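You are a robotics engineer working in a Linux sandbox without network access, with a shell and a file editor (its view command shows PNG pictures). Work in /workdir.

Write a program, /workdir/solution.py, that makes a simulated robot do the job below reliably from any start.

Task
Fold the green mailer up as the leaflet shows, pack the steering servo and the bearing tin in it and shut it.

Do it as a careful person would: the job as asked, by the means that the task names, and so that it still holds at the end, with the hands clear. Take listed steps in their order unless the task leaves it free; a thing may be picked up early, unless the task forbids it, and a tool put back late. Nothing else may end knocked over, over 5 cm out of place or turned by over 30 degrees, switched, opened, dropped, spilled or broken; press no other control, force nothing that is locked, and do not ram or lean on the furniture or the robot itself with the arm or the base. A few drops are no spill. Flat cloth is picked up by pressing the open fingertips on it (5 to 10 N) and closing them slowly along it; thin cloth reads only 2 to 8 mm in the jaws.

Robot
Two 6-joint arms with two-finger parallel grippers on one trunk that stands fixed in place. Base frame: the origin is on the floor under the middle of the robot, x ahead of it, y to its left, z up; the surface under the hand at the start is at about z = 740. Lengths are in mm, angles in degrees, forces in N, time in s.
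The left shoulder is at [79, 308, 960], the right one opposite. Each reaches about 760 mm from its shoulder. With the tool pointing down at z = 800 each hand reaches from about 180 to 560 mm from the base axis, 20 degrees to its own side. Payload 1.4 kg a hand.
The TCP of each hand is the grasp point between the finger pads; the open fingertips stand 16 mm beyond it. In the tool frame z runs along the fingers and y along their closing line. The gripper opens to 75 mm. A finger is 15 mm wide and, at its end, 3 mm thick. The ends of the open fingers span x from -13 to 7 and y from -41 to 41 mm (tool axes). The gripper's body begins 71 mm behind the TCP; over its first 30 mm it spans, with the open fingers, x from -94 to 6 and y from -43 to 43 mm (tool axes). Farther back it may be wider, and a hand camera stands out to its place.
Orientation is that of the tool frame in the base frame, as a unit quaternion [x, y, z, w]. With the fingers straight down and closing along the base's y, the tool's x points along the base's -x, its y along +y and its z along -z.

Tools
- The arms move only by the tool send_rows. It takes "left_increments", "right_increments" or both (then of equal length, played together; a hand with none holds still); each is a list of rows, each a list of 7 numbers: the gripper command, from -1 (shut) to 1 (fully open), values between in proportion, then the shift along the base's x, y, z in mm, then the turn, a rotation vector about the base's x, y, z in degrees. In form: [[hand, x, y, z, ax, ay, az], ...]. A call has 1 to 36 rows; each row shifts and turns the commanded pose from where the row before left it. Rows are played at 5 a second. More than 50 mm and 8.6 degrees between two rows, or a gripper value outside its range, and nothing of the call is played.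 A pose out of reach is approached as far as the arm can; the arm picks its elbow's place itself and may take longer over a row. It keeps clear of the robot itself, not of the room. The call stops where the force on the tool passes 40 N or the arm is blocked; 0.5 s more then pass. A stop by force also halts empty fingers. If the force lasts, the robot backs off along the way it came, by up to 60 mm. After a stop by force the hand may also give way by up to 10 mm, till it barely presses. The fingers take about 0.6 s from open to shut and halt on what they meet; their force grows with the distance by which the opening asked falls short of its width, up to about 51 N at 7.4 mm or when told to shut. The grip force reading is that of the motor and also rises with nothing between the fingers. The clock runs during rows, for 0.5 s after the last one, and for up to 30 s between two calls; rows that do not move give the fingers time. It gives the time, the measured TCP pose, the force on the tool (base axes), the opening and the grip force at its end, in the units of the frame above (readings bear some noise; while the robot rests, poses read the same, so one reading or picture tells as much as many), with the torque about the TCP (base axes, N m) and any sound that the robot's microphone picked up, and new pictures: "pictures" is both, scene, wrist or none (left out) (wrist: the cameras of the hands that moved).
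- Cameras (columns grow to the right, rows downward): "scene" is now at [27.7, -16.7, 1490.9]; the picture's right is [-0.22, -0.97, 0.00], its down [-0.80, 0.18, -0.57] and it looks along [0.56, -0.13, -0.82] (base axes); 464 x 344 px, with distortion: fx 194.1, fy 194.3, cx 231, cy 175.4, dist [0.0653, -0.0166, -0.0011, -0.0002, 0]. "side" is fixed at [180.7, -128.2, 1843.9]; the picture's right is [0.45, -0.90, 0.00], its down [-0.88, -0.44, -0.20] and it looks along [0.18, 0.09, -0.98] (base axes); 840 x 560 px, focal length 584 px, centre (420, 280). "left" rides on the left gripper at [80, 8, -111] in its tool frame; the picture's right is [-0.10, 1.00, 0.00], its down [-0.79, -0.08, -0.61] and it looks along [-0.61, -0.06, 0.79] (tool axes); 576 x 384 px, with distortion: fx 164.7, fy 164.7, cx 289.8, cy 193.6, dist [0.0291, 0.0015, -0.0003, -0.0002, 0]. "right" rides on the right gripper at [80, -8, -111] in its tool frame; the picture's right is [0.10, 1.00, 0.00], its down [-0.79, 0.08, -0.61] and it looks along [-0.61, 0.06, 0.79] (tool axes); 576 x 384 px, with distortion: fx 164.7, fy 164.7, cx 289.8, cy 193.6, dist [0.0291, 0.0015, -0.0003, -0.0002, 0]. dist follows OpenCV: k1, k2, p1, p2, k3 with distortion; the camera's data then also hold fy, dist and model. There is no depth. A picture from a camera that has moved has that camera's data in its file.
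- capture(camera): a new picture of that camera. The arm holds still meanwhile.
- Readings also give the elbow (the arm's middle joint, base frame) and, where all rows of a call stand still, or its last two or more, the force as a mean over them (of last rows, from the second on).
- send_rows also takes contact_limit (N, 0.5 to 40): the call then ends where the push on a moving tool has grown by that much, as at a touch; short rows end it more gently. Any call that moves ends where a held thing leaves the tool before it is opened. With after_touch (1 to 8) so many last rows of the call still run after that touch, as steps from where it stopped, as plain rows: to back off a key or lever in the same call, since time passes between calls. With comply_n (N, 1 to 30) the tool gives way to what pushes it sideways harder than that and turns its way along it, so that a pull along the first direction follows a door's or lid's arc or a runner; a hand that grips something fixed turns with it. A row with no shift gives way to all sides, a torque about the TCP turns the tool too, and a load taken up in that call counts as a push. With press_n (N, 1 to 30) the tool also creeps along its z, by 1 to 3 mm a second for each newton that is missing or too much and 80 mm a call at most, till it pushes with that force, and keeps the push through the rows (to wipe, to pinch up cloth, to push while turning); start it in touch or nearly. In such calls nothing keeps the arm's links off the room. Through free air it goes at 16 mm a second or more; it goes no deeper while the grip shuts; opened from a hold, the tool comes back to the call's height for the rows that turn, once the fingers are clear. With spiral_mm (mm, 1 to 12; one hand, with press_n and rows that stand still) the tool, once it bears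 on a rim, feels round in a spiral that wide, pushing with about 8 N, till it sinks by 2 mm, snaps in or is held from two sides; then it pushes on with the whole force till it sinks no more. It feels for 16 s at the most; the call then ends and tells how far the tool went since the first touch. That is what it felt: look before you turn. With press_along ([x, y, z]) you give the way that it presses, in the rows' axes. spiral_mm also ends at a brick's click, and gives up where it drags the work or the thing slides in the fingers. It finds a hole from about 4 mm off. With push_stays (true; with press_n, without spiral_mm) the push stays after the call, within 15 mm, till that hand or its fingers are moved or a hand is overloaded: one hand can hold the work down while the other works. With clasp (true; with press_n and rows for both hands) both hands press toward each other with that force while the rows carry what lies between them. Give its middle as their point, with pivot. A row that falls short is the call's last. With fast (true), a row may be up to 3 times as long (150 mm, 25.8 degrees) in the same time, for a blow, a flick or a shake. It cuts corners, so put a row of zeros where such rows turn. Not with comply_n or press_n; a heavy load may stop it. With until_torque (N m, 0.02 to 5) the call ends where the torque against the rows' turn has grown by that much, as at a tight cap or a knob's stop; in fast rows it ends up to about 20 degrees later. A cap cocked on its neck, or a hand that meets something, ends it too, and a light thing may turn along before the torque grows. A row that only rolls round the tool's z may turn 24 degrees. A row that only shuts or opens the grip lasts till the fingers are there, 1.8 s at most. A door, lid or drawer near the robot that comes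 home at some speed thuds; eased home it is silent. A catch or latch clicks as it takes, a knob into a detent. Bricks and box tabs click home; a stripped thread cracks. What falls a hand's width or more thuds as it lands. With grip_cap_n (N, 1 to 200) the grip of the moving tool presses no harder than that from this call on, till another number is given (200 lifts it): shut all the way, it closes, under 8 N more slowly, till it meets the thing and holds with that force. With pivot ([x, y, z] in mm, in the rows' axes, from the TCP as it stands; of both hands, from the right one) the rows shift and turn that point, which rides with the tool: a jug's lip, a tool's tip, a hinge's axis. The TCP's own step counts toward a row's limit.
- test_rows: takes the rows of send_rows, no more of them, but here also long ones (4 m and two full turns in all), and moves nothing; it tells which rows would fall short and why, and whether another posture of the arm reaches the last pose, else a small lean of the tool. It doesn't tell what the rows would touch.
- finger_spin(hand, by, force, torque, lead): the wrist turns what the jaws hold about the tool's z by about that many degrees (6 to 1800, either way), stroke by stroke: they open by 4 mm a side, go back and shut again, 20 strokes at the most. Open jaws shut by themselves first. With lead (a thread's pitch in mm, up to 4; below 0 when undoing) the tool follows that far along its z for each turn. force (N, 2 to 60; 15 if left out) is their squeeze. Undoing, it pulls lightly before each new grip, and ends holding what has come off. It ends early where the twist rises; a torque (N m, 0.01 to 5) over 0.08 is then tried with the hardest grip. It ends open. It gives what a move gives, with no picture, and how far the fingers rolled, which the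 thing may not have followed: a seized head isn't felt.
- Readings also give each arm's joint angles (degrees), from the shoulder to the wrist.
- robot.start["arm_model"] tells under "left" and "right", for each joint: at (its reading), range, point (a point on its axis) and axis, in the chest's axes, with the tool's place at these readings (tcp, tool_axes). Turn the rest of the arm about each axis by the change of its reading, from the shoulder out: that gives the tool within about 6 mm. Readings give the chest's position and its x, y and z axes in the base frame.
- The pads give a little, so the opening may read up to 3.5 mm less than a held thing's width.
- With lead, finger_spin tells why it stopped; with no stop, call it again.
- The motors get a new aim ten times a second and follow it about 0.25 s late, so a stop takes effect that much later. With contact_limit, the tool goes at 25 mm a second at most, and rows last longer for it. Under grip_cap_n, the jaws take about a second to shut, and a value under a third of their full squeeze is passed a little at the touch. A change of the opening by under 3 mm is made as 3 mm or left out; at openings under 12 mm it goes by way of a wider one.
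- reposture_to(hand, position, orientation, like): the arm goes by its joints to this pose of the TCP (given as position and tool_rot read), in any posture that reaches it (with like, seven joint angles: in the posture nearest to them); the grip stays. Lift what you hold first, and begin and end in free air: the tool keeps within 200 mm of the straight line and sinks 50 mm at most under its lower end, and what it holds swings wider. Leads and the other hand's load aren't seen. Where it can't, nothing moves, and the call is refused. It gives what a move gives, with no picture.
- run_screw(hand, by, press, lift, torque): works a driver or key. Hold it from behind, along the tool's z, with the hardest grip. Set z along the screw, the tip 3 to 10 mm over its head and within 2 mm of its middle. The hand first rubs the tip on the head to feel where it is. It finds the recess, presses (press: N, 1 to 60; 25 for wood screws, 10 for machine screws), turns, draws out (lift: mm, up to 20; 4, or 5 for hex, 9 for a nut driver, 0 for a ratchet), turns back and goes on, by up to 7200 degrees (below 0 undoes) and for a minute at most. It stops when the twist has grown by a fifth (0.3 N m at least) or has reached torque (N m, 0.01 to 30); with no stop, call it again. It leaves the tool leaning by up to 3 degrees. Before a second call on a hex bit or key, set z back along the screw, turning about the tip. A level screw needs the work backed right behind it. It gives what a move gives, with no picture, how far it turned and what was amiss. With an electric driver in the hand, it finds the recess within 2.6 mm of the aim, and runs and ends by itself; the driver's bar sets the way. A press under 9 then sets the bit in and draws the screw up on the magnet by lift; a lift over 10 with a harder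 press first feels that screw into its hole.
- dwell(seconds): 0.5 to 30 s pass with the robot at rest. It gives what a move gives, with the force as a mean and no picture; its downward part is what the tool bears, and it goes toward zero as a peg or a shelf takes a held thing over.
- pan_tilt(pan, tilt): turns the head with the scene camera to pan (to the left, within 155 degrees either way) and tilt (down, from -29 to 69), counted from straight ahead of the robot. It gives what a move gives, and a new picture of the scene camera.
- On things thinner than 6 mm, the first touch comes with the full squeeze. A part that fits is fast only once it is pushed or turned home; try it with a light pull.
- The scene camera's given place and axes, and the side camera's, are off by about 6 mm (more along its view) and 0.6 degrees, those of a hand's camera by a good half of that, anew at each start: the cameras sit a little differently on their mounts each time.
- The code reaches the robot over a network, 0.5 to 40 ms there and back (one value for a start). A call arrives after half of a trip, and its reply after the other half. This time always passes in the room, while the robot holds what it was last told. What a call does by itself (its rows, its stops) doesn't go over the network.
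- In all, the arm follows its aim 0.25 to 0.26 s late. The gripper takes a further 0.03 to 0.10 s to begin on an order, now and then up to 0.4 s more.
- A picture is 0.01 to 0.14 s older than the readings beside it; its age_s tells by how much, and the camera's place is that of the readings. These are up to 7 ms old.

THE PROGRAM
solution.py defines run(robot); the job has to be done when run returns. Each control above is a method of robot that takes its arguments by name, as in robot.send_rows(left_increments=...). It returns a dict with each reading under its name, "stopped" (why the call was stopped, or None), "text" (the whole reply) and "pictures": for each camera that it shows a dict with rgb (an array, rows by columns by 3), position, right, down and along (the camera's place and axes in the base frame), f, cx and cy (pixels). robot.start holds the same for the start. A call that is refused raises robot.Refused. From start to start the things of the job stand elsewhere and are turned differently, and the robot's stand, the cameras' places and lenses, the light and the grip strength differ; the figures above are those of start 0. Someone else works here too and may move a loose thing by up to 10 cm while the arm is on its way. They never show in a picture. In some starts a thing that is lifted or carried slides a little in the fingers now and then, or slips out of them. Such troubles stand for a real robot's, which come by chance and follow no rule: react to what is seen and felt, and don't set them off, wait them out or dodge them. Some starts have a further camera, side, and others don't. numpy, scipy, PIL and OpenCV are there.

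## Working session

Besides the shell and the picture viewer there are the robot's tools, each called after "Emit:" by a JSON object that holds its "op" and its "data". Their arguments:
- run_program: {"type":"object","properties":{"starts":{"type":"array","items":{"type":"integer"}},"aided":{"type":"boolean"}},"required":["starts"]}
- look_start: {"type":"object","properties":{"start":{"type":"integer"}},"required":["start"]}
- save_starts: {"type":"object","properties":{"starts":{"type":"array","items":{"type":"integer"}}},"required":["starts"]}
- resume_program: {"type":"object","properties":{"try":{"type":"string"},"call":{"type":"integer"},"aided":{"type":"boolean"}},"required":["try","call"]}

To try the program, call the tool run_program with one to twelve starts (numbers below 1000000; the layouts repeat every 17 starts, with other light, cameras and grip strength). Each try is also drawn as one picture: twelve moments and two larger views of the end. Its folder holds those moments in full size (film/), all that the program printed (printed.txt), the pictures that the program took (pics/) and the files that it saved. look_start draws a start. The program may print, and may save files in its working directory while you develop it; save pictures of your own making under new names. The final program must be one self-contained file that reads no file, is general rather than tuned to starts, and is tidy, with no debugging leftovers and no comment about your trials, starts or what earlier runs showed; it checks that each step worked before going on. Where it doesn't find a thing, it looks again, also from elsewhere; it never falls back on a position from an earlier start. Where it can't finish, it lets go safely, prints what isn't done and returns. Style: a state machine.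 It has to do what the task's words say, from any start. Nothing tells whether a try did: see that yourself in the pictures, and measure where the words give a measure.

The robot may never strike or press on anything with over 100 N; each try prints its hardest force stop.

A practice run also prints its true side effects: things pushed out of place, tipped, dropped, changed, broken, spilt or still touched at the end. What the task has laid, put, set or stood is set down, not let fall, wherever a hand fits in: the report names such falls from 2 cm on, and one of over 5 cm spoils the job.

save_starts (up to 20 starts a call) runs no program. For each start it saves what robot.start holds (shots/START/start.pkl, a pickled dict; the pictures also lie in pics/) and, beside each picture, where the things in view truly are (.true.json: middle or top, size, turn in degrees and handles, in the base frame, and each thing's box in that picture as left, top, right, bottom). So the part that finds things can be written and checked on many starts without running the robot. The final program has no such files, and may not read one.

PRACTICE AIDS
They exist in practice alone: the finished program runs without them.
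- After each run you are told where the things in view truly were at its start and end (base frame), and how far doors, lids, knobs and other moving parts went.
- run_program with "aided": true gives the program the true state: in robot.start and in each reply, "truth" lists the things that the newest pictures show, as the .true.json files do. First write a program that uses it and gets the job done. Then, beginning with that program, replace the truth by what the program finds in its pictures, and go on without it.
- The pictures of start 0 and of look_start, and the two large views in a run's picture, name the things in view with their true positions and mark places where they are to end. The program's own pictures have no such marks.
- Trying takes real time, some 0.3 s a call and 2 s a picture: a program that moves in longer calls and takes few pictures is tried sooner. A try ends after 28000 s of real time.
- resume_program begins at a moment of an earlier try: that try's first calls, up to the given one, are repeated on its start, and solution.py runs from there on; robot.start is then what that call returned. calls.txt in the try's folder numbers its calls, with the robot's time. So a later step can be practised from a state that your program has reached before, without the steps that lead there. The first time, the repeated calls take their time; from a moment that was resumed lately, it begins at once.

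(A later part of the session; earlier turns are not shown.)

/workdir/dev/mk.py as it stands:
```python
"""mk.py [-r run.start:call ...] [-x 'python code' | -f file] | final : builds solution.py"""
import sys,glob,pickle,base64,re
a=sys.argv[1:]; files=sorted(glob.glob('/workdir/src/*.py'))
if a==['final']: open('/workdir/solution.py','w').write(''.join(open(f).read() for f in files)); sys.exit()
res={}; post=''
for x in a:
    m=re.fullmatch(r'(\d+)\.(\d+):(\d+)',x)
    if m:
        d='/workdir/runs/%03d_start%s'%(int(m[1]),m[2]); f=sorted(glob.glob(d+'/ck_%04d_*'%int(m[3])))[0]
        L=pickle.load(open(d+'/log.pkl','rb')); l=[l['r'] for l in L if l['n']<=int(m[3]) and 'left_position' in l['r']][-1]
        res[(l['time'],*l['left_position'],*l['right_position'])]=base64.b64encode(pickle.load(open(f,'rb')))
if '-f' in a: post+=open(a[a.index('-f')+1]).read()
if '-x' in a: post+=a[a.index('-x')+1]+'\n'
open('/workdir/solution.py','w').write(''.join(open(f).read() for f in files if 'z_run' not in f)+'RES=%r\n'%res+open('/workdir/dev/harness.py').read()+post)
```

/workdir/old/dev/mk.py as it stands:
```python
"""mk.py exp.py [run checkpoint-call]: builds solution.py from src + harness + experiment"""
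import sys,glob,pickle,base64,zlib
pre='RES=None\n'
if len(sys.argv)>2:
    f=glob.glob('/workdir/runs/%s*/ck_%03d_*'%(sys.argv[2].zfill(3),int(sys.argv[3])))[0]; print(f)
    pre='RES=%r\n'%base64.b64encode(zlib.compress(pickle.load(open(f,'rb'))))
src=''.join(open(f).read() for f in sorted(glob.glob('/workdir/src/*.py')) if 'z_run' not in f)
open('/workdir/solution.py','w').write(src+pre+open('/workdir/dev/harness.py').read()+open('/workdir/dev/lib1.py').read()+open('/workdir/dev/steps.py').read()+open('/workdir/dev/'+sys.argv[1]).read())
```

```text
truly, parts that move: green mailer front wall turns from 90 (shut) to 0 (open) degrees: 0 at the start, 0 to 142.9 on the way, 89.3 at the end; green mailer left front ear turns from 90 (shut) to 0 (open) degrees: -0 at the start, -18.2 to 144.1 on the way, 89.5 at the end; green mailer left outer wall turns from 90 (shut) to 0 (open) degrees: -0 at the start, -0 to 90.4 on the way, 89.5 at the end; green mailer left wall top turns from 90 (shut) to 0 (open) degrees: 0 at the start, -0.1 to 98.6 on the way, 84.5 at the end; green mailer right front ear turns from 90 (shut) to 0 (open) degrees: -0 at the start, -18.2 to 143.1 on the way, 89.5 at the end; green mailer left inner wall turns from 90 (shut) to 0 (open) degrees: 0 at the start, 0 to 109.9 on the way, 94.8 at the end; green mailer left back ear turns from 90 (shut) to 0 (open) degrees: 0 at the start, -0.8 to 142.5 on the way, 89.5 at the end; green mailer right outer wall turns from 90 (shut) to 0 (open) degrees: -0 at the start, -0.4 to 90.4 on the way, 89.6 at the end
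crack_front: stopped in row 14 (right hand): the force on the tool passed its limit at 40 N (the readings are from after the stop); the commanded pose is now the measured one
shut: the tuck flap hasn't followed the fingers
The mailer is folded, packed and shut.

start 8010: the program ran to its end; ended at 1135 s after 509 calls; force stops 0; side effects: none; picture: runs/144_start8010/film.png
truly, at the start (base frame, mm): green mailer middle [306.0, 51.0, 741.0], turned -63.0 degrees; steering servo middle [428.0, 345.0, 750.0], turned -89.0 degrees; green mailer inside top [310.0, 52.0, 743.0], turned -63.0 degrees; bearing tin middle [385.0, -256.0, 748.0], turned -71.0 degrees; green mailer right front ear middle [285.0, -86.0, 741.0], turned to -0.0 degrees (shut 90.0, open 0.0); green mailer left back ear middle [328.0, 187.0, 741.0], turned to 0.0 degrees (shut 90.0, open 0.0); green mailer right outer wall middle [362.0, -56.0, 741.0], turned to -0.0 degrees (shut 90.0, open 0.0); green mailer right wall top middle [377.0, -86.0, 741.0], turned to 0.0 degrees (shut 90.0, open 0.0); green mailer right inner wall middle [392.0, -114.0, 741.0], turned to 0.0 degrees (shut 90.0, open 0.0); green mailer left lid wing middle [407.0, 217.0, 741.0], turned to 0.0 degrees (shut 90.0, open 0.0); green mailer left wall top middle [235.0, 187.0, 741.0], turned to 0.0 degrees (shut 90.0, open 0.0); green mailer left inner wall middle [221.0, 215.0, 741.0], turned to 0.0 degrees (shut 90.0, open 0.0); green mailer left outer wall middle [251.0, 157.0, 741.0], turned to -0.0 degrees (shut 90.0, open 0.0); green mailer front wall middle [232.0, 12.0, 741.0], turned to 0.0 degrees (shut 90.0, open 0.0); green mailer right back ear middle [430.0, -10.0, 741.0],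 turned to 0.0 degrees (shut 90.0, open 0.0); green mailer back wall middle [380.0, 89.0, 741.0], turned to -0.0 degrees (shut 90.0, open 0.0)
truly, at the end (base frame, mm): green mailer middle [398.0, 13.0, 741.0], turned -99.0 degrees; green mailer inside top [402.0, 12.0, 743.0], turned -99.0 degrees; green mailer left front ear middle [381.0, 104.0, 770.0], turned to 89.5 degrees (shut 90.0, open 0.0); green mailer left wall top middle [411.0, 100.0, 801.0], turned to 83.9 degrees (shut 90.0, open 0.0); green mailer left outer wall middle [411.0, 103.0, 771.0], turned to 89.6 degrees (shut 90.0, open 0.0); green mailer right wall top middle [384.0, -74.0, 801.0], turned to 82.9 degrees (shut 90.0, open 0.0); green mailer left inner wall middle [410.0, 96.0, 772.0], turned to 95.4 degrees (shut 90.0, open 0.0); green mailer left lid wing middle [410.0, 89.0, 777.0], turned to 95.3 degrees (shut 90.0, open 0.0); green mailer right front ear middle [354.0, -69.0, 770.0], turned to 89.5 degrees (shut 90.0, open 0.0); green mailer right outer wall middle [384.0, -77.0, 771.0], turned to 89.6 degrees (shut 90.0, open 0.0); green mailer right inner wall middle [385.0, -70.0, 772.0], turned to 96.3 degrees (shut 90.0, open 0.0); green mailer right lid wing middle [386.0, -65.0, 777.0], turned to 91.7 degrees (shut 90.0, open 0.0); green mailer left back ear middle [440.0, 95.0, 769.0], turned to 89.5 degrees (shut 90.0, open 0.0); green mailer right back ear middle [414.0, -78.0, 769.0], turned to 89.5 degrees (shut 90.0, open 0.0)
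truly, parts that move: green mailer right front ear turns from 90 (shut) to 0 (open) degrees: -0 at the start, -17.4 to 140 on the way, 89.5 at the end; green mailer left back ear turns from 90 (shut) to 0 (open) degrees: 0 at the start, -0.7 to 142.1 on the way, 89.5 at the end; green mailer right outer wall turns from 90 (shut) to 0 (open) degrees: -0 at the start, -0 to 90.4 on the way, 89.6 at the end; green mailer right wall top turns from 90 (shut) to 0 (open) degrees: 0 at the start, 0 to 91.6 on the way, 82.9 at the end; green mailer right inner wall turns from 90 (shut) to 0 (open) degrees: 0 at the start, 0 to 111.3 on the way, 96.3 at the end; green mailer left lid wing turns from 90 (shut) to 0 (open) degrees: 0 at the start, 0 to 159.2 on the way, 95.3 at the end; green mailer left wall top turns from 90 (shut) to 0 (open) degrees: 0 at the start, -3.2 to 98.7 on the way, 83.9 at the end; green mailer left inner wall turns from 90 (shut) to 0 (open) degrees: 0 at the start, -0.7 to 110.5 on the way, 95.4 at the end
The mailer is folded, packed and shut.

start 8011: the program ran to its end; ended at 1217 s after 565 calls; force stops 0; side effects: none; picture: runs/144_start8011/film.png
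truly, at the start (base frame, mm): green mailer middle [408.0, -49.0, 741.0], turned -134.0 degrees; steering servo middle [515.0, 273.0, 750.0], turned -80.0 degrees; green mailer inside top [411.0, -52.0, 743.0], turned -134.0 degrees; bearing tin middle [532.0, -377.0, 748.0], turned -70.0 degrees; green mailer right inner wall middle [279.0, -182.0, 741.0], turned to 0.0 degrees (shut 90.0, open 0.0); green mailer right wall top middle [302.0, -159.0, 741.0], turned to -0.0 degrees (shut 90.0, open 0.0); green mailer right outer wall middle [324.0, -136.0, 741.0], turned to -0.0 degrees (shut 90.0, open 0.0); green mailer right front ear middle [272.0, -72.0, 741.0], turned to -0.0 degrees (shut 90.0, open 0.0); green mailer right back ear middle [390.0, -186.0, 741.0], turned to 0.0 degrees (shut 90.0, open 0.0); green mailer right lid wing middle [457.0, -237.0, 741.0], turned to 0.0 degrees (shut 90.0, open 0.0); green mailer front wall middle [349.0, 9.0, 741.0], turned to 0.0 degrees (shut 90.0, open 0.0); green mailer back wall middle [468.0, -107.0, 741.0], turned to -0.0 degrees (shut 90.0, open 0.0); green mailer lid middle [527.0, -164.0, 741.0], turned to -0.0 degrees (shut 90.0, open 0.0); green mailer left outer wall middle [492.0, 37.0, 741.0], turned to -0.0 degrees (shut 90.0, open 0.0); green mailer left front ear middle [427.0, 88.0, 741.0], turned to -0.0 degrees (shut 90.0, open 0.0); green mailer left back ear middle [545.0, -27.0, 741.0], turned to 0.0 degrees (shut 90.0, open 0.0)
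truly, at the end (base frame, mm): green mailer middle [401.0, 12.0, 741.0], turned -102.0 degrees; steering servo middle [416.0, 41.0, 753.0], turned -3.0 degrees; green mailer inside top [405.0, 11.0, 743.0], turned -102.0 degrees; bearing tin middle [403.0, -20.0, 751.0], turned -84.0 degrees; green mailer left front ear middle [388.0, 104.0, 770.0], turned to 89.5 degrees (shut 90.0, open 0.0); green mailer left wall top middle [418.0, 98.0, 801.0], turned to 83.5 degrees (shut 90.0, open 0.0); green mailer right wall top middle [383.0, -74.0, 801.0], turned to 81.3 degrees (shut 90.0, open 0.0); green mailer left outer wall middle [419.0, 101.0, 771.0], turned to 89.6 degrees (shut 90.0, open 0.0); green mailer right front ear middle [353.0, -68.0, 770.0], turned to 89.5 degrees (shut 90.0, open 0.0); green mailer right outer wall middle [383.0, -77.0, 771.0], turned to 89.6 degrees (shut 90.0, open 0.0); green mailer left inner wall middle [418.0, 94.0, 772.0], turned to 95.7 degrees (shut 90.0, open 0.0); green mailer left lid wing middle [417.0, 88.0, 777.0], turned to 95.2 degrees (shut 90.0, open 0.0); green mailer right inner wall middle [384.0, -70.0, 773.0], turned to 97.9 degrees (shut 90.0, open 0.0); green mailer right lid wing middle [386.0, -65.0, 777.0], turned to 92.6 degrees (shut 90.0, open 0.0); green mailer right back ear middle [412.0, -80.0, 769.0], turned to 89.5 degrees (shut 90.0, open 0.0)
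truly, parts that move: green mailer right inner wall turns from 90 (shut) to 0 (open) degrees: 0 at the start, -0.5 to 112.4 on the way, 97.9 at the end; green mailer right wall top turns from 90 (shut) to 0 (open) degrees: -0 at the start, -3.8 to 91.4 on the way, 81.3 at the end; green mailer right outer wall turns from 90 (shut) to 0 (open) degrees: -0 at the start, -0.2 to 90.4 on the way, 89.6 at the end; green mailer right front ear turns from 90 (shut) to 0 (open) degrees: -0 at the start, -19.9 to 147.5 on the way, 89.5 at the end; green mailer right back ear turns from 90 (shut) to 0 (open) degrees: 0 at the start, -12 to 137.1 on the way, 89.5 at the end; green mailer right lid wing turns from 90 (shut) to 0 (open) degrees: 0 at the start, 0 to 157.6 on the way, 92.6 at the end; green mailer front wall turns from 90 (shut) to 0 (open) degrees: 0 at the start, 0 to 143.5 on the way, 89.2 at the end; green mailer back wall turns from 90 (shut) to 0 (open) degrees: -0 at the start, -0 to 91.3 on the way, 91.2 at the end
shut: the tuck flap hasn't followed the fingers
The mailer is folded, packed and shut.

start 8012: the program ran to its end; ended at 1166 s after 530 calls; force stops 0; side effects: none; picture: runs/144_start8012/film.png
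truly, at the start (base frame, mm): green mailer middle [265.0, 93.0, 741.0], turned -96.0 degrees; steering servo middle [334.0, 384.0, 750.0], turned -64.0 degrees; green mailer inside top [269.0, 93.0, 743.0], turned -96.0 degrees; bearing tin middle [353.0, -259.0, 748.0], turned -113.0 degrees; green mailer right outer wall middle [252.0, -27.0, 741.0], turned to -0.0 degrees (shut 90.0, open 0.0); green mailer right wall top middle [249.0, -59.0, 741.0], turned to 0.0 degrees (shut 90.0, open 0.0); green mailer right inner wall middle [245.0, -91.0, 741.0], turned to 0.0 degrees (shut 90.0, open 0.0); green mailer right back ear middle [335.0, -26.0, 741.0], turned to 0.0 degrees (shut 90.0, open 0.0); green mailer right front ear middle [171.0, -9.0, 741.0], turned to -0.0 degrees (shut 90.0, open 0.0); green mailer back wall middle [348.0, 85.0, 741.0], turned to -0.0 degrees (shut 90.0, open 0.0); green mailer right lid wing middle [419.0, -25.0, 741.0], turned to 0.0 degrees (shut 90.0, open 0.0); green mailer front wall middle [182.0, 102.0, 741.0], turned to 0.0 degrees (shut 90.0, open 0.0); green mailer lid middle [429.0, 76.0, 741.0], turned to -0.0 degrees (shut 90.0, open 0.0); green mailer left back ear middle [358.0, 195.0, 741.0], turned to 0.0 degrees (shut 90.0, open 0.0); green mailer left outer wall middle [277.0, 213.0, 741.0], turned to -0.0 degrees (shut 90.0, open 0.0); green mailer tuck flap middle [507.0, 68.0, 741.0], turned to -0.0 degrees (shut 90.0, open 0.0)
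truly, at the end (base frame, mm): green mailer middle [391.0, -3.0, 741.0], turned -98.0 degrees; steering servo middle [402.0, 24.0, 753.0], turned -4.0 degrees; green mailer inside top [394.0, -4.0, 743.0], turned -98.0 degrees; bearing tin middle [385.0, -35.0, 751.0], turned -172.0 degrees; green mailer right wall top middle [378.0, -90.0, 801.0], turned to 77.9 degrees (shut 90.0, open 0.0); orange phase lead middle [603.0, -409.0, 750.0]; green mailer right front ear middle [348.0, -85.0, 770.0], turned to 89.5 degrees (shut 90.0, open 0.0); green mailer right outer wall middle [377.0, -93.0, 771.0], turned to 89.7 degrees (shut 90.0, open 0.0); green mailer left front ear middle [373.0, 88.0, 770.0], turned to 89.5 degrees (shut 90.0, open 0.0); blue phase lead middle [604.0, 467.0, 750.0]; green mailer left wall top middle [403.0, 84.0, 801.0], turned to 85.4 degrees (shut 90.0, open 0.0); green mailer right inner wall middle [378.0, -86.0, 773.0], turned to 101.2 degrees (shut 90.0, open 0.0); green mailer right lid wing middle [380.0, -82.0, 777.0], turned to 89.0 degrees (shut 90.0, open 0.0); green mailer right back ear middle [407.0, -94.0, 769.0], turned to 89.5 degrees (shut 90.0, open 0.0); green mailer left outer wall middle [404.0, 87.0, 771.0], turned to 89.5 degrees (shut 90.0, open 0.0); yellow phase lead middle [603.0, 557.0, 750.0]
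truly, parts that move: green mailer right outer wall turns from 90 (shut) to 0 (open) degrees: -0 at the start, -0.2 to 90.4 on the way, 89.7 at the end; green mailer right wall top turns from 90 (shut) to 0 (open) degrees: 0 at the start, -2.5 to 80.9 on the way, 77.9 at the end; green mailer right inner wall turns from 90 (shut) to 0 (open) degrees: 0 at the start, -0.8 to 111.9 on the way, 101.2 at the end; green mailer right back ear turns from 90 (shut) to 0 (open) degrees: 0 at the start, -10.3 to 134.6 on the way, 89.5 at the end; green mailer right front ear turns from 90 (shut) to 0 (open) degrees: -0 at the start, -17.7 to 142 on the way, 89.5 at the end; green mailer back wall turns from 90 (shut) to 0 (open) degrees: -0 at the start, -0 to 91.3 on the way, 91.2 at the end; green mailer right lid wing turns from 90 (shut) to 0 (open) degrees: 0 at the start, 0 to 156.2 on the way, 89 at the end; green mailer front wall turns from 90 (shut) to 0 (open) degrees: 0 at the start, 0 to 142.7 on the way, 89.2 at the end
The mailer is folded, packed and shut.
```

```bash
cd /workdir
cat src/i_lid.py
```

```text
# ------------------------------------------------------------------ steps: the lid

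LID_BACK = -30  # how far the lid is bent back for it to stay upright
TUCK_FOLD = 122  # how far the tuck flap is bent while the lid comes down
LID_GIVE = 8  # how far the lid leans forward under a push on the flap; any less, and the box tips over backward
WRIST_SPRING = 0.13  # N for each mm that the tips of leaning fingers are off their aim


def cradle(mailer, flap, x, y, tool, gap):
    """A waypoint with one finger on the outer face of a flap of the lid and the other gap behind the lid."""
    normal, lid = mailer.normal(flap), mailer.normal("lid")
    across = toward(tool[:, 1], -lid)
    pad = mailer.point(flap, x, y) - normal * pad_reach(tool, across, normal)
    opening = min(60, ((pad - mailer.point("lid", 0, 113)) @ lid + gap + 6 * abs(tool[:, 0] @ lid)) / -(across @ lid))
    return Way(pad + across * opening / 2, tool, opening, rows=1)


class Closing(Folding):
    """The wings, the tuck flap and the lid."""

    def hold_front(self, hand):
        """Holds the box down by its front wall."""
        self.grip_front(hand, -53 * hand.side, 20, self.lean(hand, 27, 0, 90), opening=25)
        self.go(hand, Way(push=-5 * EZ), Way(rows=1))

    def fold_wing(self, hand):
        """Pinches a wing against the lid."""
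        m, holder, out = self.mailer, self.other(hand), self.outward(hand)
        wing, tool = "wing" + hand.mark, self.lean(hand, 58, 0, 90)

        def way(angle, effort=1):
            folded = m.copy(**{wing: angle})
            force = effort * np.interp(angle, [0, 15, 30, 110, 130], [0, 4, 2, 3, 0]) * folded.normal(wing)
            gap = np.interp(angle, [0, 85, 110, 130], [45, 20, 10, 0])
            return cradle(folded, wing, -115 * hand.side, 174, tool, gap)._replace(push=force)

        if self.packed:
            self.hold_front(holder)
        else:
            self.press(holder, m.to_world([0, -8, CARD]), self.lean(holder, 30, 10, 90), 15)
        start = min(m.angles[wing], 60) if m.angles[wing] > 20 else 0
        first = way(start - 14, 0)
        self.approach(hand, first.tip + 70 * out + vec(-40, 0, 20), tool, first.opening)
        self.go(hand, Way(first.tip + 50 * out), Way(first.tip, rows=4), Way(rows=1))
        for stretch in ((start - 8, start + 40, 13), (start + 46, 106, 11), (111, 161, 10)):
            self.go(hand, *map(way, np.linspace(*stretch)), Way(rows=2))
        self.rig.wait(18)
        m.angles[wing] = 91
        self.go(hand, *[way(a, 0) for a in range(147, 74, -12)], Way(way(75).tip + 70 * out + 10 * EZ))
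        if self.packed:
            self.release_front(holder)
        else:
            self.go(holder, Way(push=RELAXED, rows=3), Way(m.to_world([0, -33, 80])))

    def beside_lid(self, hand, angle, inward=53):
        """Tool axes for reaching in from the side to the lid's end, rolled by that angle with the lid."""
        return turn(self.mailer.axes[:, 0], angle) @ self.lean(hand, inward, 0, 90)

    def crack_tuck(self):
        """Takes the tuck flap by its faces and twists it forward."""
        m, hand, holder = self.mailer, self.right, self.left

        def way(angle, effort=1):
            bent = m.copy(lid=m.angles["lid"] + effort * np.interp(angle, [0, 15, 40, 80], [0, 2, -2, -8]), tuck=angle)
            tool = self.beside_lid(hand, bent.angles["back"] - 90 + bent.angles["lid"] + angle)
            push = np.interp(angle, [0, 15, 80], [0, 1.5, 3]) * m.axes[:, 1] - np.interp(angle, [0, 8], [0, 3]) * EZ
            return Way(bent.point("tuck", 48, 250, CARD / 2), tool, push=effort * push, rows=1)

        self.hold_front(holder)
        first = way(m.angles["tuck"], 0)
        self.approach(hand, first.tip + 80 * self.outward(hand) + vec(-40, 0, 35), first.tool, 40)
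        self.go(hand, Way(first.tip - 40 * first.tool[:, 2]), Way(first.tip, rows=4),
                Way(opening=0, rows=2), Way(rows=3))
        if not 1 < hand.width < 9:
            raise Trouble("the tuck flap isn't in the jaws")
        twisting = map(way, np.arange(m.angles["tuck"] + 4, 79, 4))
        self.go(hand, *[step for step in twisting if hand.reaches([step])], Way(rows=2))
        self.rig.wait(6)
        last, m.angles["tuck"] = way(42, 0), 38
        self.go(hand, *[way(a, 0) for a in (64, 57, 49)], last,
                Way(opening=25, rows=2), Way(last.tip - 55 * last.tool[:, 2]))
        self.release_front(holder)

    def open_lid(self):
        """Pushes a lid that has sprung half open back by the tuck flap's edge, so that it can be shut anew."""
        m, hand, holder = self.mailer, self.right, self.left
        start, tool = m.angles["lid"], self.lean(hand, 40, 0, 90)

        def way(lid, force, gap=0):
            edge = m.copy(lid=lid).point("tuck", 0, 270.5, CARD / 2)
            return Way(edge + 24 * tool[:, 2] - (6 + gap) * m.axes[:, 1], tool, push=force * m.axes[:, 1], rows=1)

        self.press(holder, m.to_world([-87 * holder.side, -42, 62]), self.lean(holder, 45, 0, 0), 10)
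        first = way(start, 0, 18)
        self.approach(hand, first.tip - 70 * tool[:, 2], tool, 0)
        self.go(hand, Way(first.tip, rows=4), way(start, 0)._replace(rows=3))
        self.go(hand, *[way(a, 2) for a in np.linspace(start - 2, LID_BACK, 24)], Way(rows=2))
        self.rig.wait(12)
        m.angles["lid"] = 0
        self.go(hand, *[way(a, 0) for a in np.linspace(LID_BACK + 4, 16, 10)],
                Way(way(16, 0, 12).tip - 70 * tool[:, 2]))
        self.lift_off(holder, 40)

    def shut(self):
        """One hand bends the tuck flap in, the other takes it over and lowers the lid, the first presses it home."""
        self.fork_tuck(self.right)
        self.pinch_tuck(self.left)
        self.lower_lid(self.left)
        self.press_lid(self.right, self.left)

    def bearing_down(self, force):
        """A push on the tuck flap."""
        return force * unit(0.15 * self.mailer.axes[:, 1] - EZ)

    def fork_tuck(self, hand):
        """Bends the tuck flap down with one finger on its face and the other before its edge."""
        m, lag = self.mailer, 59  # the fingers stand at that angle to the flap
        lid, start, x = m.angles["lid"], m.angles["tuck"], -44 * hand.side
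        firmness = np.interp(start, [45, 70], [1, 0.5])  # a flap that has been folded right in once is soft

        def way(angle, lower, force, slack):
            bent = m.copy(lid=lid + lower, tuck=angle)
            tool = self.beside_lid(hand, m.angles["back"] - 90 + lid + lower + angle - lag)
            flap = bent.placements()["tuck"][0]
            opening = 23 * np.sin(np.radians(lag)) + 3 * np.cos(np.radians(lag)) + slack
            pad = bent.point("tuck", x, 247.5) - flap[:, 2] * 6 * abs(tool[:, 0] @ flap[:, 2])
            tip = pad + toward(tool[:, 1], flap[:, 1]) * opening / 2
            return Way(tip, tool, opening, self.bearing_down(force), rows=1)

        def bending(angle, extra):
            force = firmness * np.interp(angle - start, [0, 10, 30, 45], [1, 2.7, 4.1, 4.6])
            return way(angle, np.interp(angle - start, [0, 8, 20], [2, 6, LID_GIVE]), max(force + extra, 0.3), 1.5)

        def touched(angles):
            return m.copy(lid=angles[0], tuck=angles[1]).point("tuck", x, 247.5)

        def felt(angle):
            """The angles of the lid and the flap, going by where the fingers are."""
            aimed = [lid + LID_GIVE, angle]
            spot = touched(aimed) + hand.miss()
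            return least_squares(lambda angles: touched(angles) - spot, aimed).x

        first = way(start, 0, 0, 9)
        up = toward(unit(np.cross(m.axes[:, 0], first.tool[:, 1])), EZ)
        self.approach(hand, first.tip + 35 * up + 90 * self.outward(hand), first.tool, first.opening)
        self.confirm(hand)
        self.go(hand, *[hand.eased(first.tip + gap * up, first.tool)._replace(rows=4) for gap in (35, 8)], Way(rows=1))
        self.rig.settle([hand], 2.5)
        extra = 0
        for angles in [*np.array_split(np.linspace(start, 96, 15), 5), [96], [96]]:
            self.go(hand, *[bending(angle, extra) for angle in angles], Way(rows=2))
            state = felt(angles[-1])
            extra = np.clip(extra + 0.05 * (lid + LID_GIVE + angles[-1] - state.sum()), -1.5, 2.7)
            if state[1] > 91:
                break
        m.angles["lid"], m.angles["tuck"] = state
        if not 84 < m.angles["tuck"] < 122:
            raise Trouble("the tuck flap hasn't followed the fingers")

    def on_tuck(self, hand, lid, tuck, gap, push):
        """A waypoint with one finger on the tuck flap and the other gap behind the lid."""
        bent, tool = self.mailer.copy(lid=lid, tuck=tuck), self.beside_lid(hand, 0.87 * lid - 22, 48)
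        return cradle(bent, "tuck", -29 * hand.side, 253, tool, gap)._replace(push=push)

    def pinch_tuck(self, hand):
        """Takes the bent flap over from the other hand, and folds it on till it and the lid are between the fingers."""
        m, helper, out = self.mailer, self.other(hand), self.outward(hand)
        lid, start = m.angles["lid"], m.angles["tuck"]

        def way(angle, force):
            gap = np.interp(angle, [100, 112, TUCK_FOLD], [16, 10, 0])
            return self.on_tuck(hand, lid, angle, gap, self.bearing_down(force))

        first = way(start, 0)
        up = toward(unit(np.cross(m.axes[:, 0], first.tool[:, 1])), EZ)
        self.approach(hand, first.tip + 78 * out + 45 * up, first.tool, first.opening)
        self.go(hand, Way(first.tip + 35 * up), Way(first.tip + 16 * up, rows=3), Way(rows=1))
        self.rig.settle([hand], 2.5)
        force = np.clip(0.88 * (WRIST_SPRING * helper.miss()[2] - helper.push[2]), 1, 5)  # what the flap pushes back
        self.go(hand, Way(first.tip, rows=4), Way(push=self.bearing_down(force / 2), rows=2), Way(rows=1))
        (tip, tool), normal = helper.aimed(), m.normal("tuck")
        self.rig.move({hand: [Way(push=self.bearing_down(force), rows=3)],
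                       helper: [Way(push=RELAXED, rows=3), Way(tip - 24 * normal, rows=3),
                                Way(tip - 45 * normal - 110 * out, turn(m.axes[:, 0], -30) @ tool)]})
        for angles in np.array_split(np.linspace(min(start + 3, TUCK_FOLD), TUCK_FOLD, 9), 3):
            force = np.clip(force + WRIST_SPRING * (hand.miss()[2] + 1), 0.5, 6)
            self.go(hand, *[way(angle, force) for angle in angles], Way(rows=2))
        if hand.width > hand.opening + 7 or hand.miss()[2] < -18:
            raise Trouble("the tuck flap isn't pinched by its face")
        m.angles["tuck"] = TUCK_FOLD

    def lower_lid(self, hand):
        """Carries the pinched flap and lid down till the flap is in the box."""
        m, most = self.mailer, np.clip(1 - hand.push[2], 2, 5.3)  # much more than the flap bears would sink the fingers

        def way(lid):
            cracking = np.interp(lid, [3, 15, 25], [0, 1, 0]) * m.copy(lid=lid).normal("lid")
            down = min(np.interp(lid, [18, 35, 55], [5.3, 3, 2]), most)
            return self.on_tuck(hand, lid, TUCK_FOLD, 0, cracking - down * EZ)

        for angles in (np.linspace(m.angles["lid"] + 3, 30, 8), np.linspace(34, 54, 6), np.linspace(57, 68, 4)):
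            self.go(hand, *map(way, angles), Way(rows=2))
            m.angles["lid"] = angles[-1]
            if norm(hand.miss()) > 24:
                raise Trouble("the lid doesn't come down freely")
        for _ in range(3):
            if hand.miss()[2] > -0.5:
                self.go(hand, Way(push=hand.push - load(1.5 * EZ), rows=2), Way(rows=2))

    def press_lid(self, hand, carrier=None):
        """Presses the lid down flat; a hand that carries it lets go once it is held."""
        m, tool, start = self.mailer, self.lean(hand, 50, 0, 90), self.mailer.angles["lid"]

        def way(angle, effort):
            return self.behind("lid", angle, "lid", -41 * hand.side, 180, tool, effort)

        first = way(start - 8, 0)
        self.go(hand, Way(first.tip + 60 * self.outward(hand) + 50 * EZ, tool, 0), Way(first.tip, rows=4),
                way(start - 4, 1), way(start, 2), Way(rows=1))
        if not -16 < hand.miss()[2] < 10:
            raise Trouble("the lid isn't felt where it should be")
        if carrier:
            (tip, axes), out = carrier.aimed(), self.outward(carrier)
            self.go(carrier, Way(opening=carrier.opening + 12, push=RELAXED, rows=3),
                    Way(tip + 45 * out - 10 * axes[:, 2], opening=carrier.opening + 16, rows=5),
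                    Way(tip + 110 * out - 10 * axes[:, 2] + 20 * EZ, turn(m.axes[:, 0], -15) @ axes))
        self.go(hand, *[way(a, 2) for a in np.linspace(start + 2, 90, 8)], Way(push=-10 * EZ), Way(rows=2))
        self.rig.wait(15)
        m.angles.update(lid=90, tuck=90)
        self.lift_off(hand, 60)
```

View /workdir/runs/144_start8007/film.png

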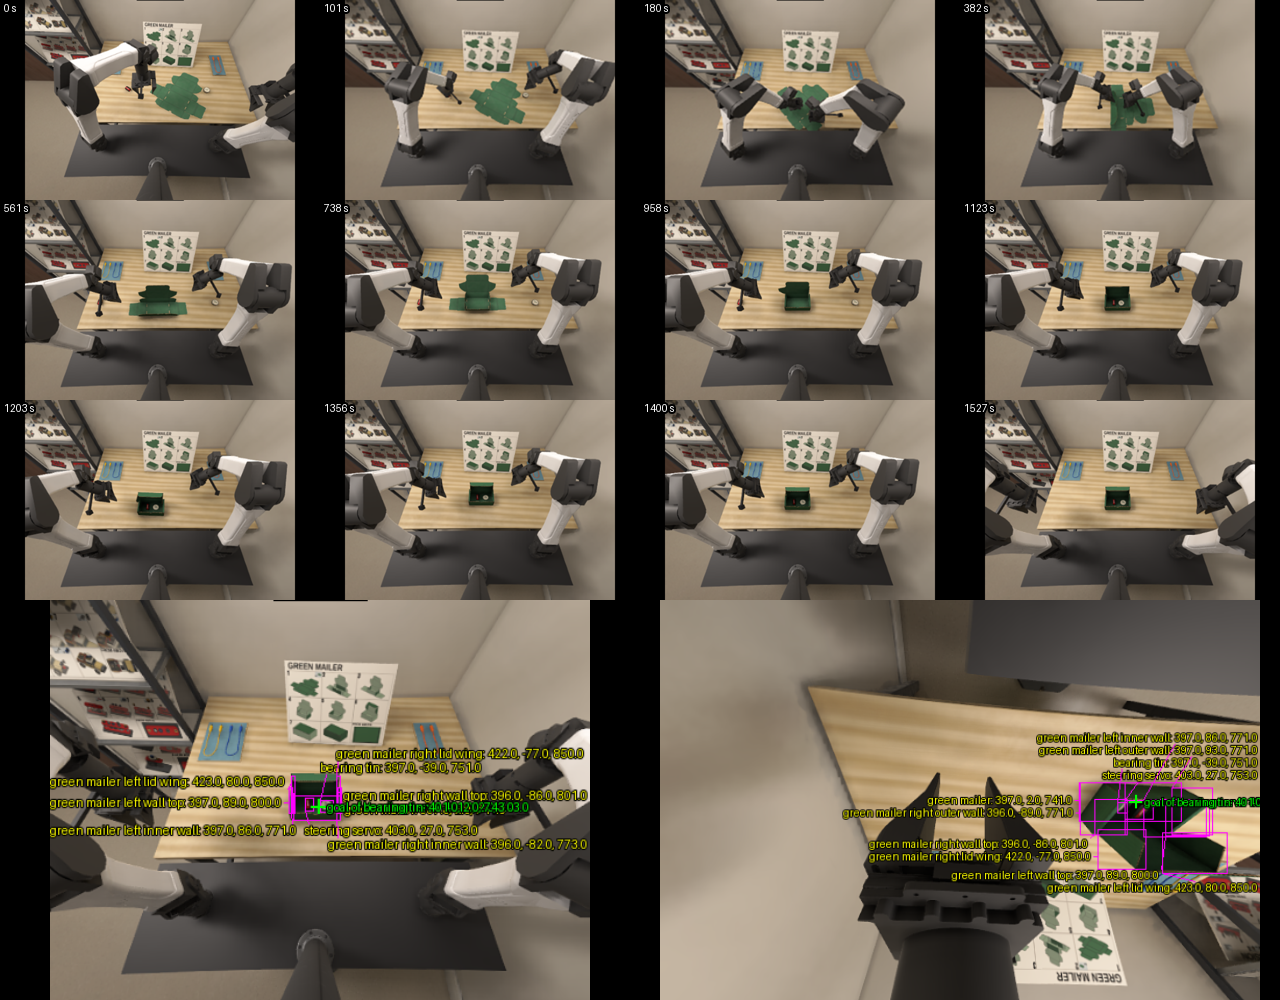

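```bash
cd /workdir; sed -n 75,175p src/k_job.py; cat runs/144_start8007/printed.txt | cut -c1-200; sed -n '490,712p' runs/144_start8007/calls.txt | cut -c1-110 | awk '{printf "%s | ", $0} NR%3==0{print ""}' | cut -c1-260; ls runs/144_start8007/pics | grep png | tail -70 | tr '\n' ' '; cat tmp/cs.py
```

```text
            return ("learn",)
        self.mailer = search_place(self.mailer, [self.rig.survey()])
        return ("inspect",)

    def inspect(self):
        """Looks at the mailer with all three cameras and gives the first step that is still to do."""
        scene = self.observe(*self.hands)
        self.note_locked()
        self.note_packed(scene)
        if self.mailer.tipped:
            return ("raise_back",) if abs(self.mailer.axes[1, 1]) > 0.8 else ("set_upright",)
        return self.next_flat() or self.next_wall() or self.next_lid() or ("done",)

    def off(self, goal, distance, angle):
        """Whether the mailer lies farther than that from where it is wanted."""
        return norm(goal.origin - self.mailer.origin) > distance or abs(wrap(goal.yaw - self.mailer.yaw)) > angle

    def short_of(self, crease, good, enough, *key):
        """Whether a crease needs more folding: below good at first, below enough after two tries."""
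        return self.mailer.angles[crease] < (good if self.tries[key] < 2 else enough)

    def next_flat(self):
        """The steps for which the mailer lies sideways."""
        angles = self.mailer.angles
        if angles["back"] > 22:
            return None
        for thing in self.things:
            if thing.place is None:
                return "seek", thing
            if abs(thing.place[1]) < ASIDE - 30:
                return "clear", thing
        goal = self.sideways()
        if angles["front"] < 45 and self.off(goal, 20, 180):
            return ("slide",)
        if angles["front"] < 45 and self.off(goal, np.inf, 7):
            return ("spin",)
        if angles["front"] < 6:
            return ("crack_front",)
        if self.short_of("front", 78, 70, "fold_front"):
            return ("fold_front",)
        if angles["back"] > 5:
            return ("raise_back",)
        return ("shift", goal) if self.off(goal, 30, 10) else ("crack_back",)

    def next_wall(self):
        """The steps that make the box, with its lid at the back."""
        angles = self.mailer.angles
        if len(self.locked) == 2:
            return None
        bare = all(angles[name] < 45 for name in CREASES if "ear" in name)
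        if bare and self.short_of("back", 78, 68, "fold_back"):
            goal = self.work_place(-90, 362)
            return ("shift", goal) if self.off(goal, 18, 6) else ("fold_back",)
        goal = self.work_place(-90, 400)
        if self.off(goal, 15, 5):
            return "shift", goal
        open_sides = [hand for hand in (self.right, self.left) if hand not in self.locked]
        for hand in open_sides:
            walls = [wall for wall in ("back", "front")
                     if self.short_of(f"{wall}_ear{hand.mark}", 68, 55, "fold_ears", hand)]
            if walls:
                return "fold_ears", hand, walls
        # A side that hasn't locked waits for the other, which then holds the walls upright for it.
        return "make_side", min(open_sides, key=lambda hand: self.tries["make_side", hand] if self.curl(hand) else 0)

    def next_lid(self):
        """Packing and shutting."""
        angles = self.mailer.angles
        if angles["lid"] > 68:
            return ("press_lid", self.right) if angles["lid"] < 85 else None
        if angles["lid"] > 15:
            return ("open_lid",)
        goal = self.work_place(-90, 400)
        if self.off(goal, 20, 6):
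            return "shift", goal
        for hand in (self.right, self.left):
            if self.short_of("wing" + hand.mark, 84, 78, "fold_wing", hand):
                return "fold_wing", hand
        for thing in self.things:
            if thing not in self.packed:
                return "seek" if thing.place is None else "pack", thing
        return ("crack_tuck",) if angles["tuck"] < 28 else ("shut",)


crack_front: stopped in row 14 (right hand): the force on the tool passed its limit at 40 N (the readings are from after the stop); the commanded pose is now the measured one
shut: the tuck flap hasn't followed the fingers
shut: the lid doesn't come down freely
shift: the mailer has moved
Gave up at the step shut. Not done: shutting the lid.
490 1075.1 s send_rows | 491 1077.4 s send_rows | 492 1080.8 s send_rows | 
493 1080.8 s capture | 494 1080.9 s capture | 495 1080.9 s capture | 
496 1085.8 s send_rows | 497 1085.8 s capture | 498 1087.7 s send_rows | 
499 1088.4 s send_rows | 500 1089.3 s send_rows | 501 1092.5 s send_rows | 
502 1093.6 s send_rows | 503 1097.2 s send_rows | 504 1101.1 s send_rows | 
505 1105.9 s send_rows | 506 1112.4 s dwell | 507 1115.0 s send_rows | 
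508 1117.5 s send_rows | 509 1122.5 s send_rows | 510 1122.5 s capture | 
511 1122.6 s capture | 512 1122.6 s capture | 513 1126.8 s send_rows | 
514 1126.8 s capture | 515 1129.2 s send_rows | 516 1129.9 s send_rows | 
517 1130.9 s send_rows | 518 1132.4 s send_rows | 519 1134.0 s send_rows | 
520 1135.5 s send_rows | 521 1137.1 s send_rows | 522 1138.7 s send_rows | 
523 1140.4 s send_rows | 524 1146.9 s send_rows | 525 1147.6 s reposture_to | 
526 1148.3 s reposture_to | 527 1148.4 s capture | 528 1152.7 s send_rows | 
529 1152.7 s capture | 530 1152.7 s capture | 531 1152.8 s capture | 
532 1159.0 s send_rows | 533 1159.0 s capture | 534 1161.4 s send_rows | 
535 1162.2 s send_rows | 536 1163.1 s send_rows | 537 1164.0 s send_rows | 
538 1165.5 s send_rows | 539 1169.7 s send_rows | 540 1171.6 s send_rows | 
541 1172.4 s send_rows | 542 1173.3 s send_rows | 543 1175.2 s send_rows | 
544 1178.0 s send_rows | 545 1179.5 s send_rows | 546 1181.6 s send_rows | 
547 1183.1 s send_rows | 548 1185.7 s send_rows | 549 1187.8 s send_rows | 
550 1189.5 s send_rows | 551 1190.9 s send_rows | 552 1197.0 s send_rows | 
553 1197.7 s reposture_to | 554 1198.4 s reposture_to | 555 1198.4 s capture | 
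556 1202.7 s send_rows | 557 1202.8 s capture | 558 1202.8 s capture | 
559 1202.8 s capture | 560 1209.9 s send_rows | 561 1209.9 s capture | 
562 1211.8 s send_rows | 563 1212.5 s send_rows | 564 1216.0 s send_rows | 
565 1218.6 s send_rows | 566 1219.3 s send_rows | 567 1220.2 s send_rows | 
568 1222.7 s send_rows | 569 1228.8 s send_rows | 570 1228.8 s capture | 
571 1228.8 s capture | 572 1228.8 s capture | 573 1233.5 s send_rows | 
574 1233.5 s capture | 575 1235.3 s send_rows | 576 1236.1 s send_rows | 
577 1239.0 s send_rows | 578 1240.2 s send_rows | 579 1243.9 s send_rows | 
580 1245.9 s send_rows | 581 1249.5 s send_rows | 582 1252.6 s send_rows | 
583 1255.6 s send_rows | 584 1274.1 s dwell | 585 1276.6 s send_rows | 
586 1278.9 s send_rows | 587 1283.6 s send_rows | 588 1283.6 s capture | 
589 1283.6 s capture | 590 1283.7 s capture | 591 1288.0 s send_rows | 
592 1288.0 s capture | 593 1290.4 s send_rows | 594 1291.1 s send_rows | 
595 1292.0 s send_rows | 596 1293.5 s send_rows | 597 1295.1 s send_rows | 
598 1296.6 s send_rows | 599 1298.2 s send_rows | 600 1303.0 s send_rows | 
601 1304.9 s send_rows | 602 1305.6 s send_rows | 603 1306.5 s send_rows | 
604 1307.5 s send_rows | 605 1308.4 s send_rows | 606 1310.3 s send_rows | 
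607 1313.1 s send_rows | 608 1314.6 s send_rows | 609 1316.1 s send_rows | 
610 1318.2 s send_rows | 611 1320.7 s send_rows | 612 1323.0 s send_rows | 
613 1324.7 s send_rows | 614 1327.2 s send_rows | 615 1330.0 s send_rows | 
616 1332.9 s send_rows | 617 1348.4 s dwell | 618 1350.8 s send_rows | 
619 1355.8 s send_rows | 620 1355.8 s capture | 621 1355.8 s capture | 
622 1355.8 s capture | 623 1361.5 s send_rows | 624 1361.5 s capture | 
625 1363.2 s send_rows | 626 1369.4 s send_rows | 627 1370.1 s reposture_to | 
628 1370.8 s reposture_to | 629 1370.8 s capture | 630 1374.9 s send_rows | 
631 1374.9 s capture | 632 1374.9 s capture | 633 1375.0 s capture | 
634 1380.8 s send_rows | 635 1380.8 s capture | 636 1382.6 s send_rows | 
637 1383.3 s send_rows | 638 1384.3 s send_rows | 639 1387.6 s send_rows | 
640 1390.7 s send_rows | 641 1391.5 s send_rows | 642 1393.6 s send_rows | 
643 1399.5 s send_rows | 644 1399.5 s capture | 645 1399.6 s capture | 
646 1399.6 s capture | 647 1403.8 s send_rows | 648 1403.8 s capture | 
649 1406.2 s send_rows | 650 1406.9 s send_rows | 651 1407.8 s send_rows | 
652 1409.4 s send_rows | 653 1410.9 s send_rows | 654 1412.5 s send_rows | 
655 1414.0 s send_rows | 656 1418.6 s send_rows | 657 1420.5 s send_rows | 
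658 1421.2 s send_rows | 659 1423.1 s send_rows | 660 1425.9 s send_rows | 
661 1427.9 s send_rows | 662 1429.5 s send_rows | 663 1431.0 s send_rows | 
664 1433.5 s send_rows | 665 1435.7 s send_rows | 666 1437.4 s send_rows | 
667 1440.0 s send_rows | 668 1442.7 s send_rows | 669 1445.6 s send_rows | 
670 1461.1 s dwell | 671 1463.5 s send_rows | 672 1468.5 s send_rows | 
673 1468.5 s capture | 674 1468.5 s capture | 675 1468.5 s capture | 
676 1474.6 s send_rows | 677 1474.6 s capture | 678 1476.4 s send_rows | 
679 1477.1 s send_rows | 680 1478.0 s send_rows | 681 1479.0 s send_rows | 
682 1479.9 s send_rows | 683 1483.2 s send_rows | 684 1485.3 s send_rows | 
685 1486.0 s send_rows | 686 1487.0 s send_rows | 687 1487.9 s send_rows | 
688 1488.8 s send_rows | 689 1489.7 s send_rows | 690 1492.3 s send_rows | 
691 1496.9 s send_rows | 692 1496.9 s capture | 693 1496.9 s capture | 
694 1496.9 s capture | 695 1503.1 s send_rows | 696 1503.1 s capture | 
697 1504.9 s send_rows | 698 1505.6 s send_rows | 699 1506.6 s send_rows | 
700 1510.3 s send_rows | 701 1512.0 s send_rows | 702 1512.8 s send_rows | 
703 1513.7 s send_rows | 704 1515.6 s send_rows | 705 1521.2 s send_rows | 
706 1521.2 s capture | 707 1521.2 s capture | 708 1521.3 s capture | 
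709 1523.1 s send_rows | 710 1527.0 s send_rows | 
441_scene.png 442_left.png 456_scene.png 457_left.png 458_right.png 460_left.png 474_scene.png 475_left.png 476_right.png 478_right.png 494_scene.png 495_left.png 496_right.png 502_left.png 507_left.png 515_scene.png 516_left.png 517_right.png 522_right.png 527_right.png 536_scene.png 537_left.png 538_right.png 540_left.png 553_scene.png 554_left.png 555_right.png 557_right.png 570_scene.png 572_scene.png 573_left.png 574_right.png 576_right.png 598_scene.png 600_scene.png 601_left.png 602_right.png 604_left.png 613_scene.png 614_left.png 615_right.png 617_right.png 631_scene.png 632_left.png 633_right.png 635_right.png 664_scene.png 665_left.png 666_right.png 668_right.png 673_scene.png 675_scene.png 676_left.png 677_right.png 679_left.png 688_scene.png 689_left.png 690_right.png 692_right.png 717_scene.png 718_left.png 719_right.png 721_right.png 736_scene.png 737_left.png 738_right.png 740_left.png 750_scene.png 751_left.png 752_right.png import sys,glob,cv2,numpy as np
run,cam,lo,hi=sys.argv[1],sys.argv[2],int(sys.argv[3]),int(sys.argv[4]); x0,y0,x1,y1=map(int,sys.argv[5:9]); sc=float(sys.argv[9]); cols=int(sys.argv[10]); g=float(sys.argv[11]) if len(sys.argv)>11 else .7
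fs=[f for f in sorted(glob.glob(f'/workdir/runs/{run}/pics/*_{cam}.png')) if lo<=int(f.split('/')[-1].split('_')[0])<=hi]
ims=[]
for f in fs:
    i=cv2.imread(f)[y0:y1,x0:x1]; i=cv2.resize(i,None,fx=sc,fy=sc,interpolation=cv2.INTER_CUBIC); i=(255*(i/255.)**g).astype('u1')
    cv2.putText(i,f.split('/')[-1][:-4],(3,14),0,.45,(0,255,255),1); ims.append(i)
while len(ims)%cols: ims.append(0*ims[0])
cv2.imwrite('/workdir/tmp/a.png',np.vstack([np.hstack(ims[i:i+cols]) for i in range(0,len(ims),cols)]))
```

```bash
cd /workdir; python3 tmp/cs.py 144_start8007 scene 536 750 170 110 320 240 2.2 4 .6; cp tmp/a.png tmp/b.png; python3 tmp/cs.py 144_start8007 left 536 751 150 60 450 300 1.1 4 .55; ls runs/144_start8007/film
```

```text
00_0s.png
01_101s.png
02_180s.png
03_382s.png
04_561s.png
05_738s.png
06_958s.png
07_1123s.png
08_1203s.png
09_1356s.png
10_1400s.png
11_1527s.png
```

View /workdir/tmp/b.png

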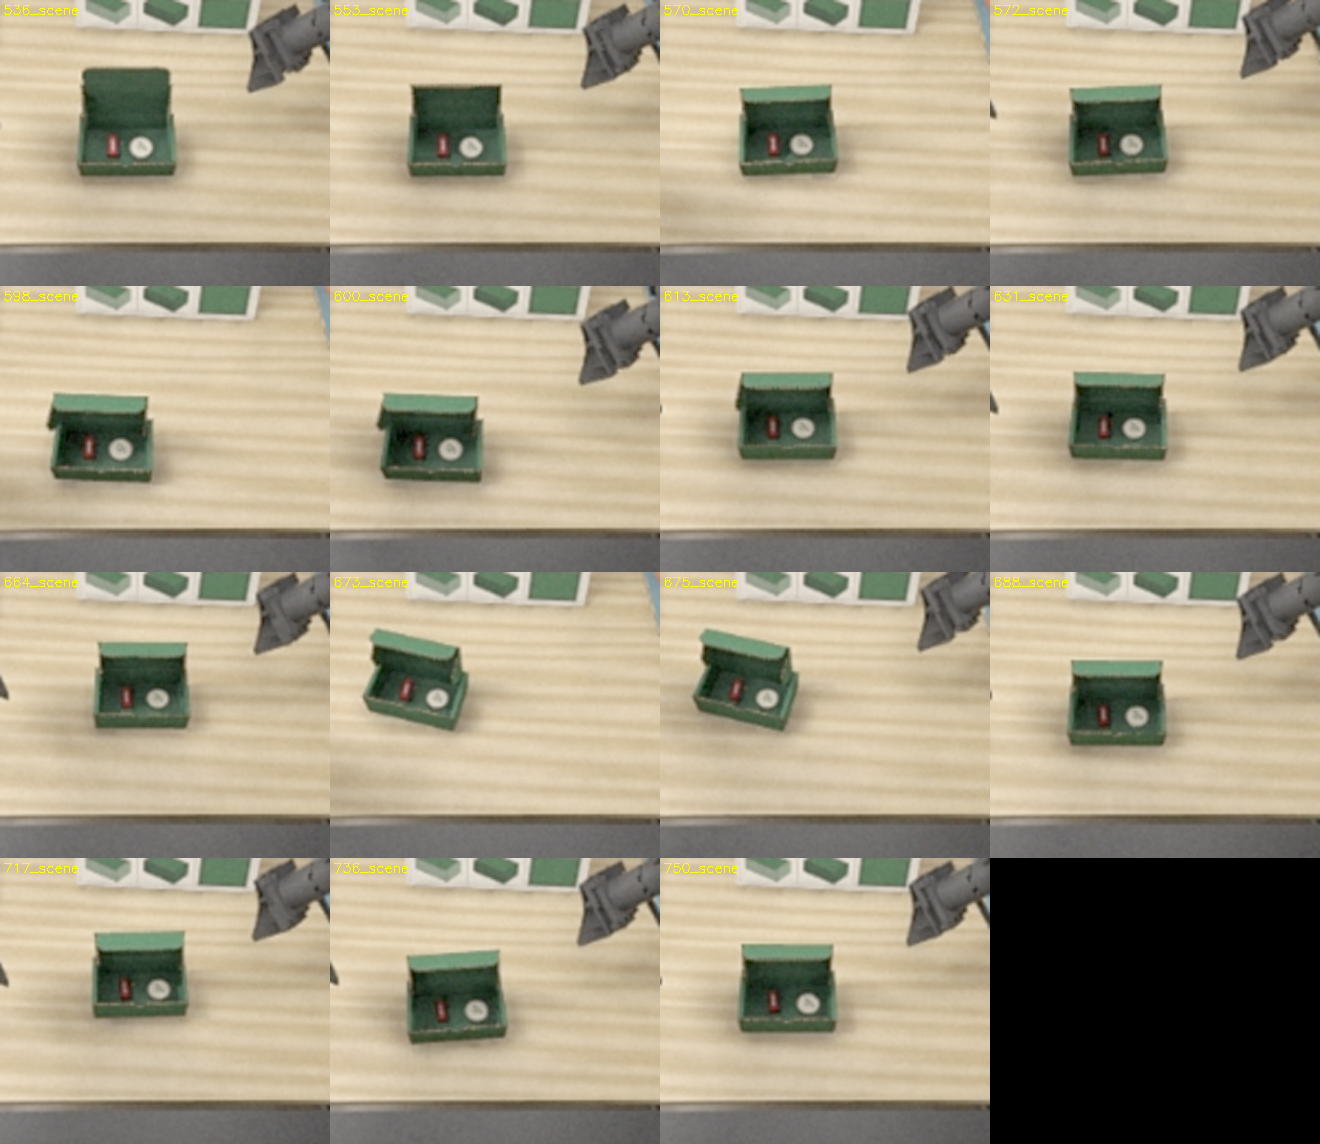

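```bash
cd /workdir; cat > tmp/x.py <<'E'
TRACE=('fork_tuck','pinch_tuck','lower_lid','press_lid')
E
python3 dev/mk.py -f tmp/x.py
```

```text
(no output)
```

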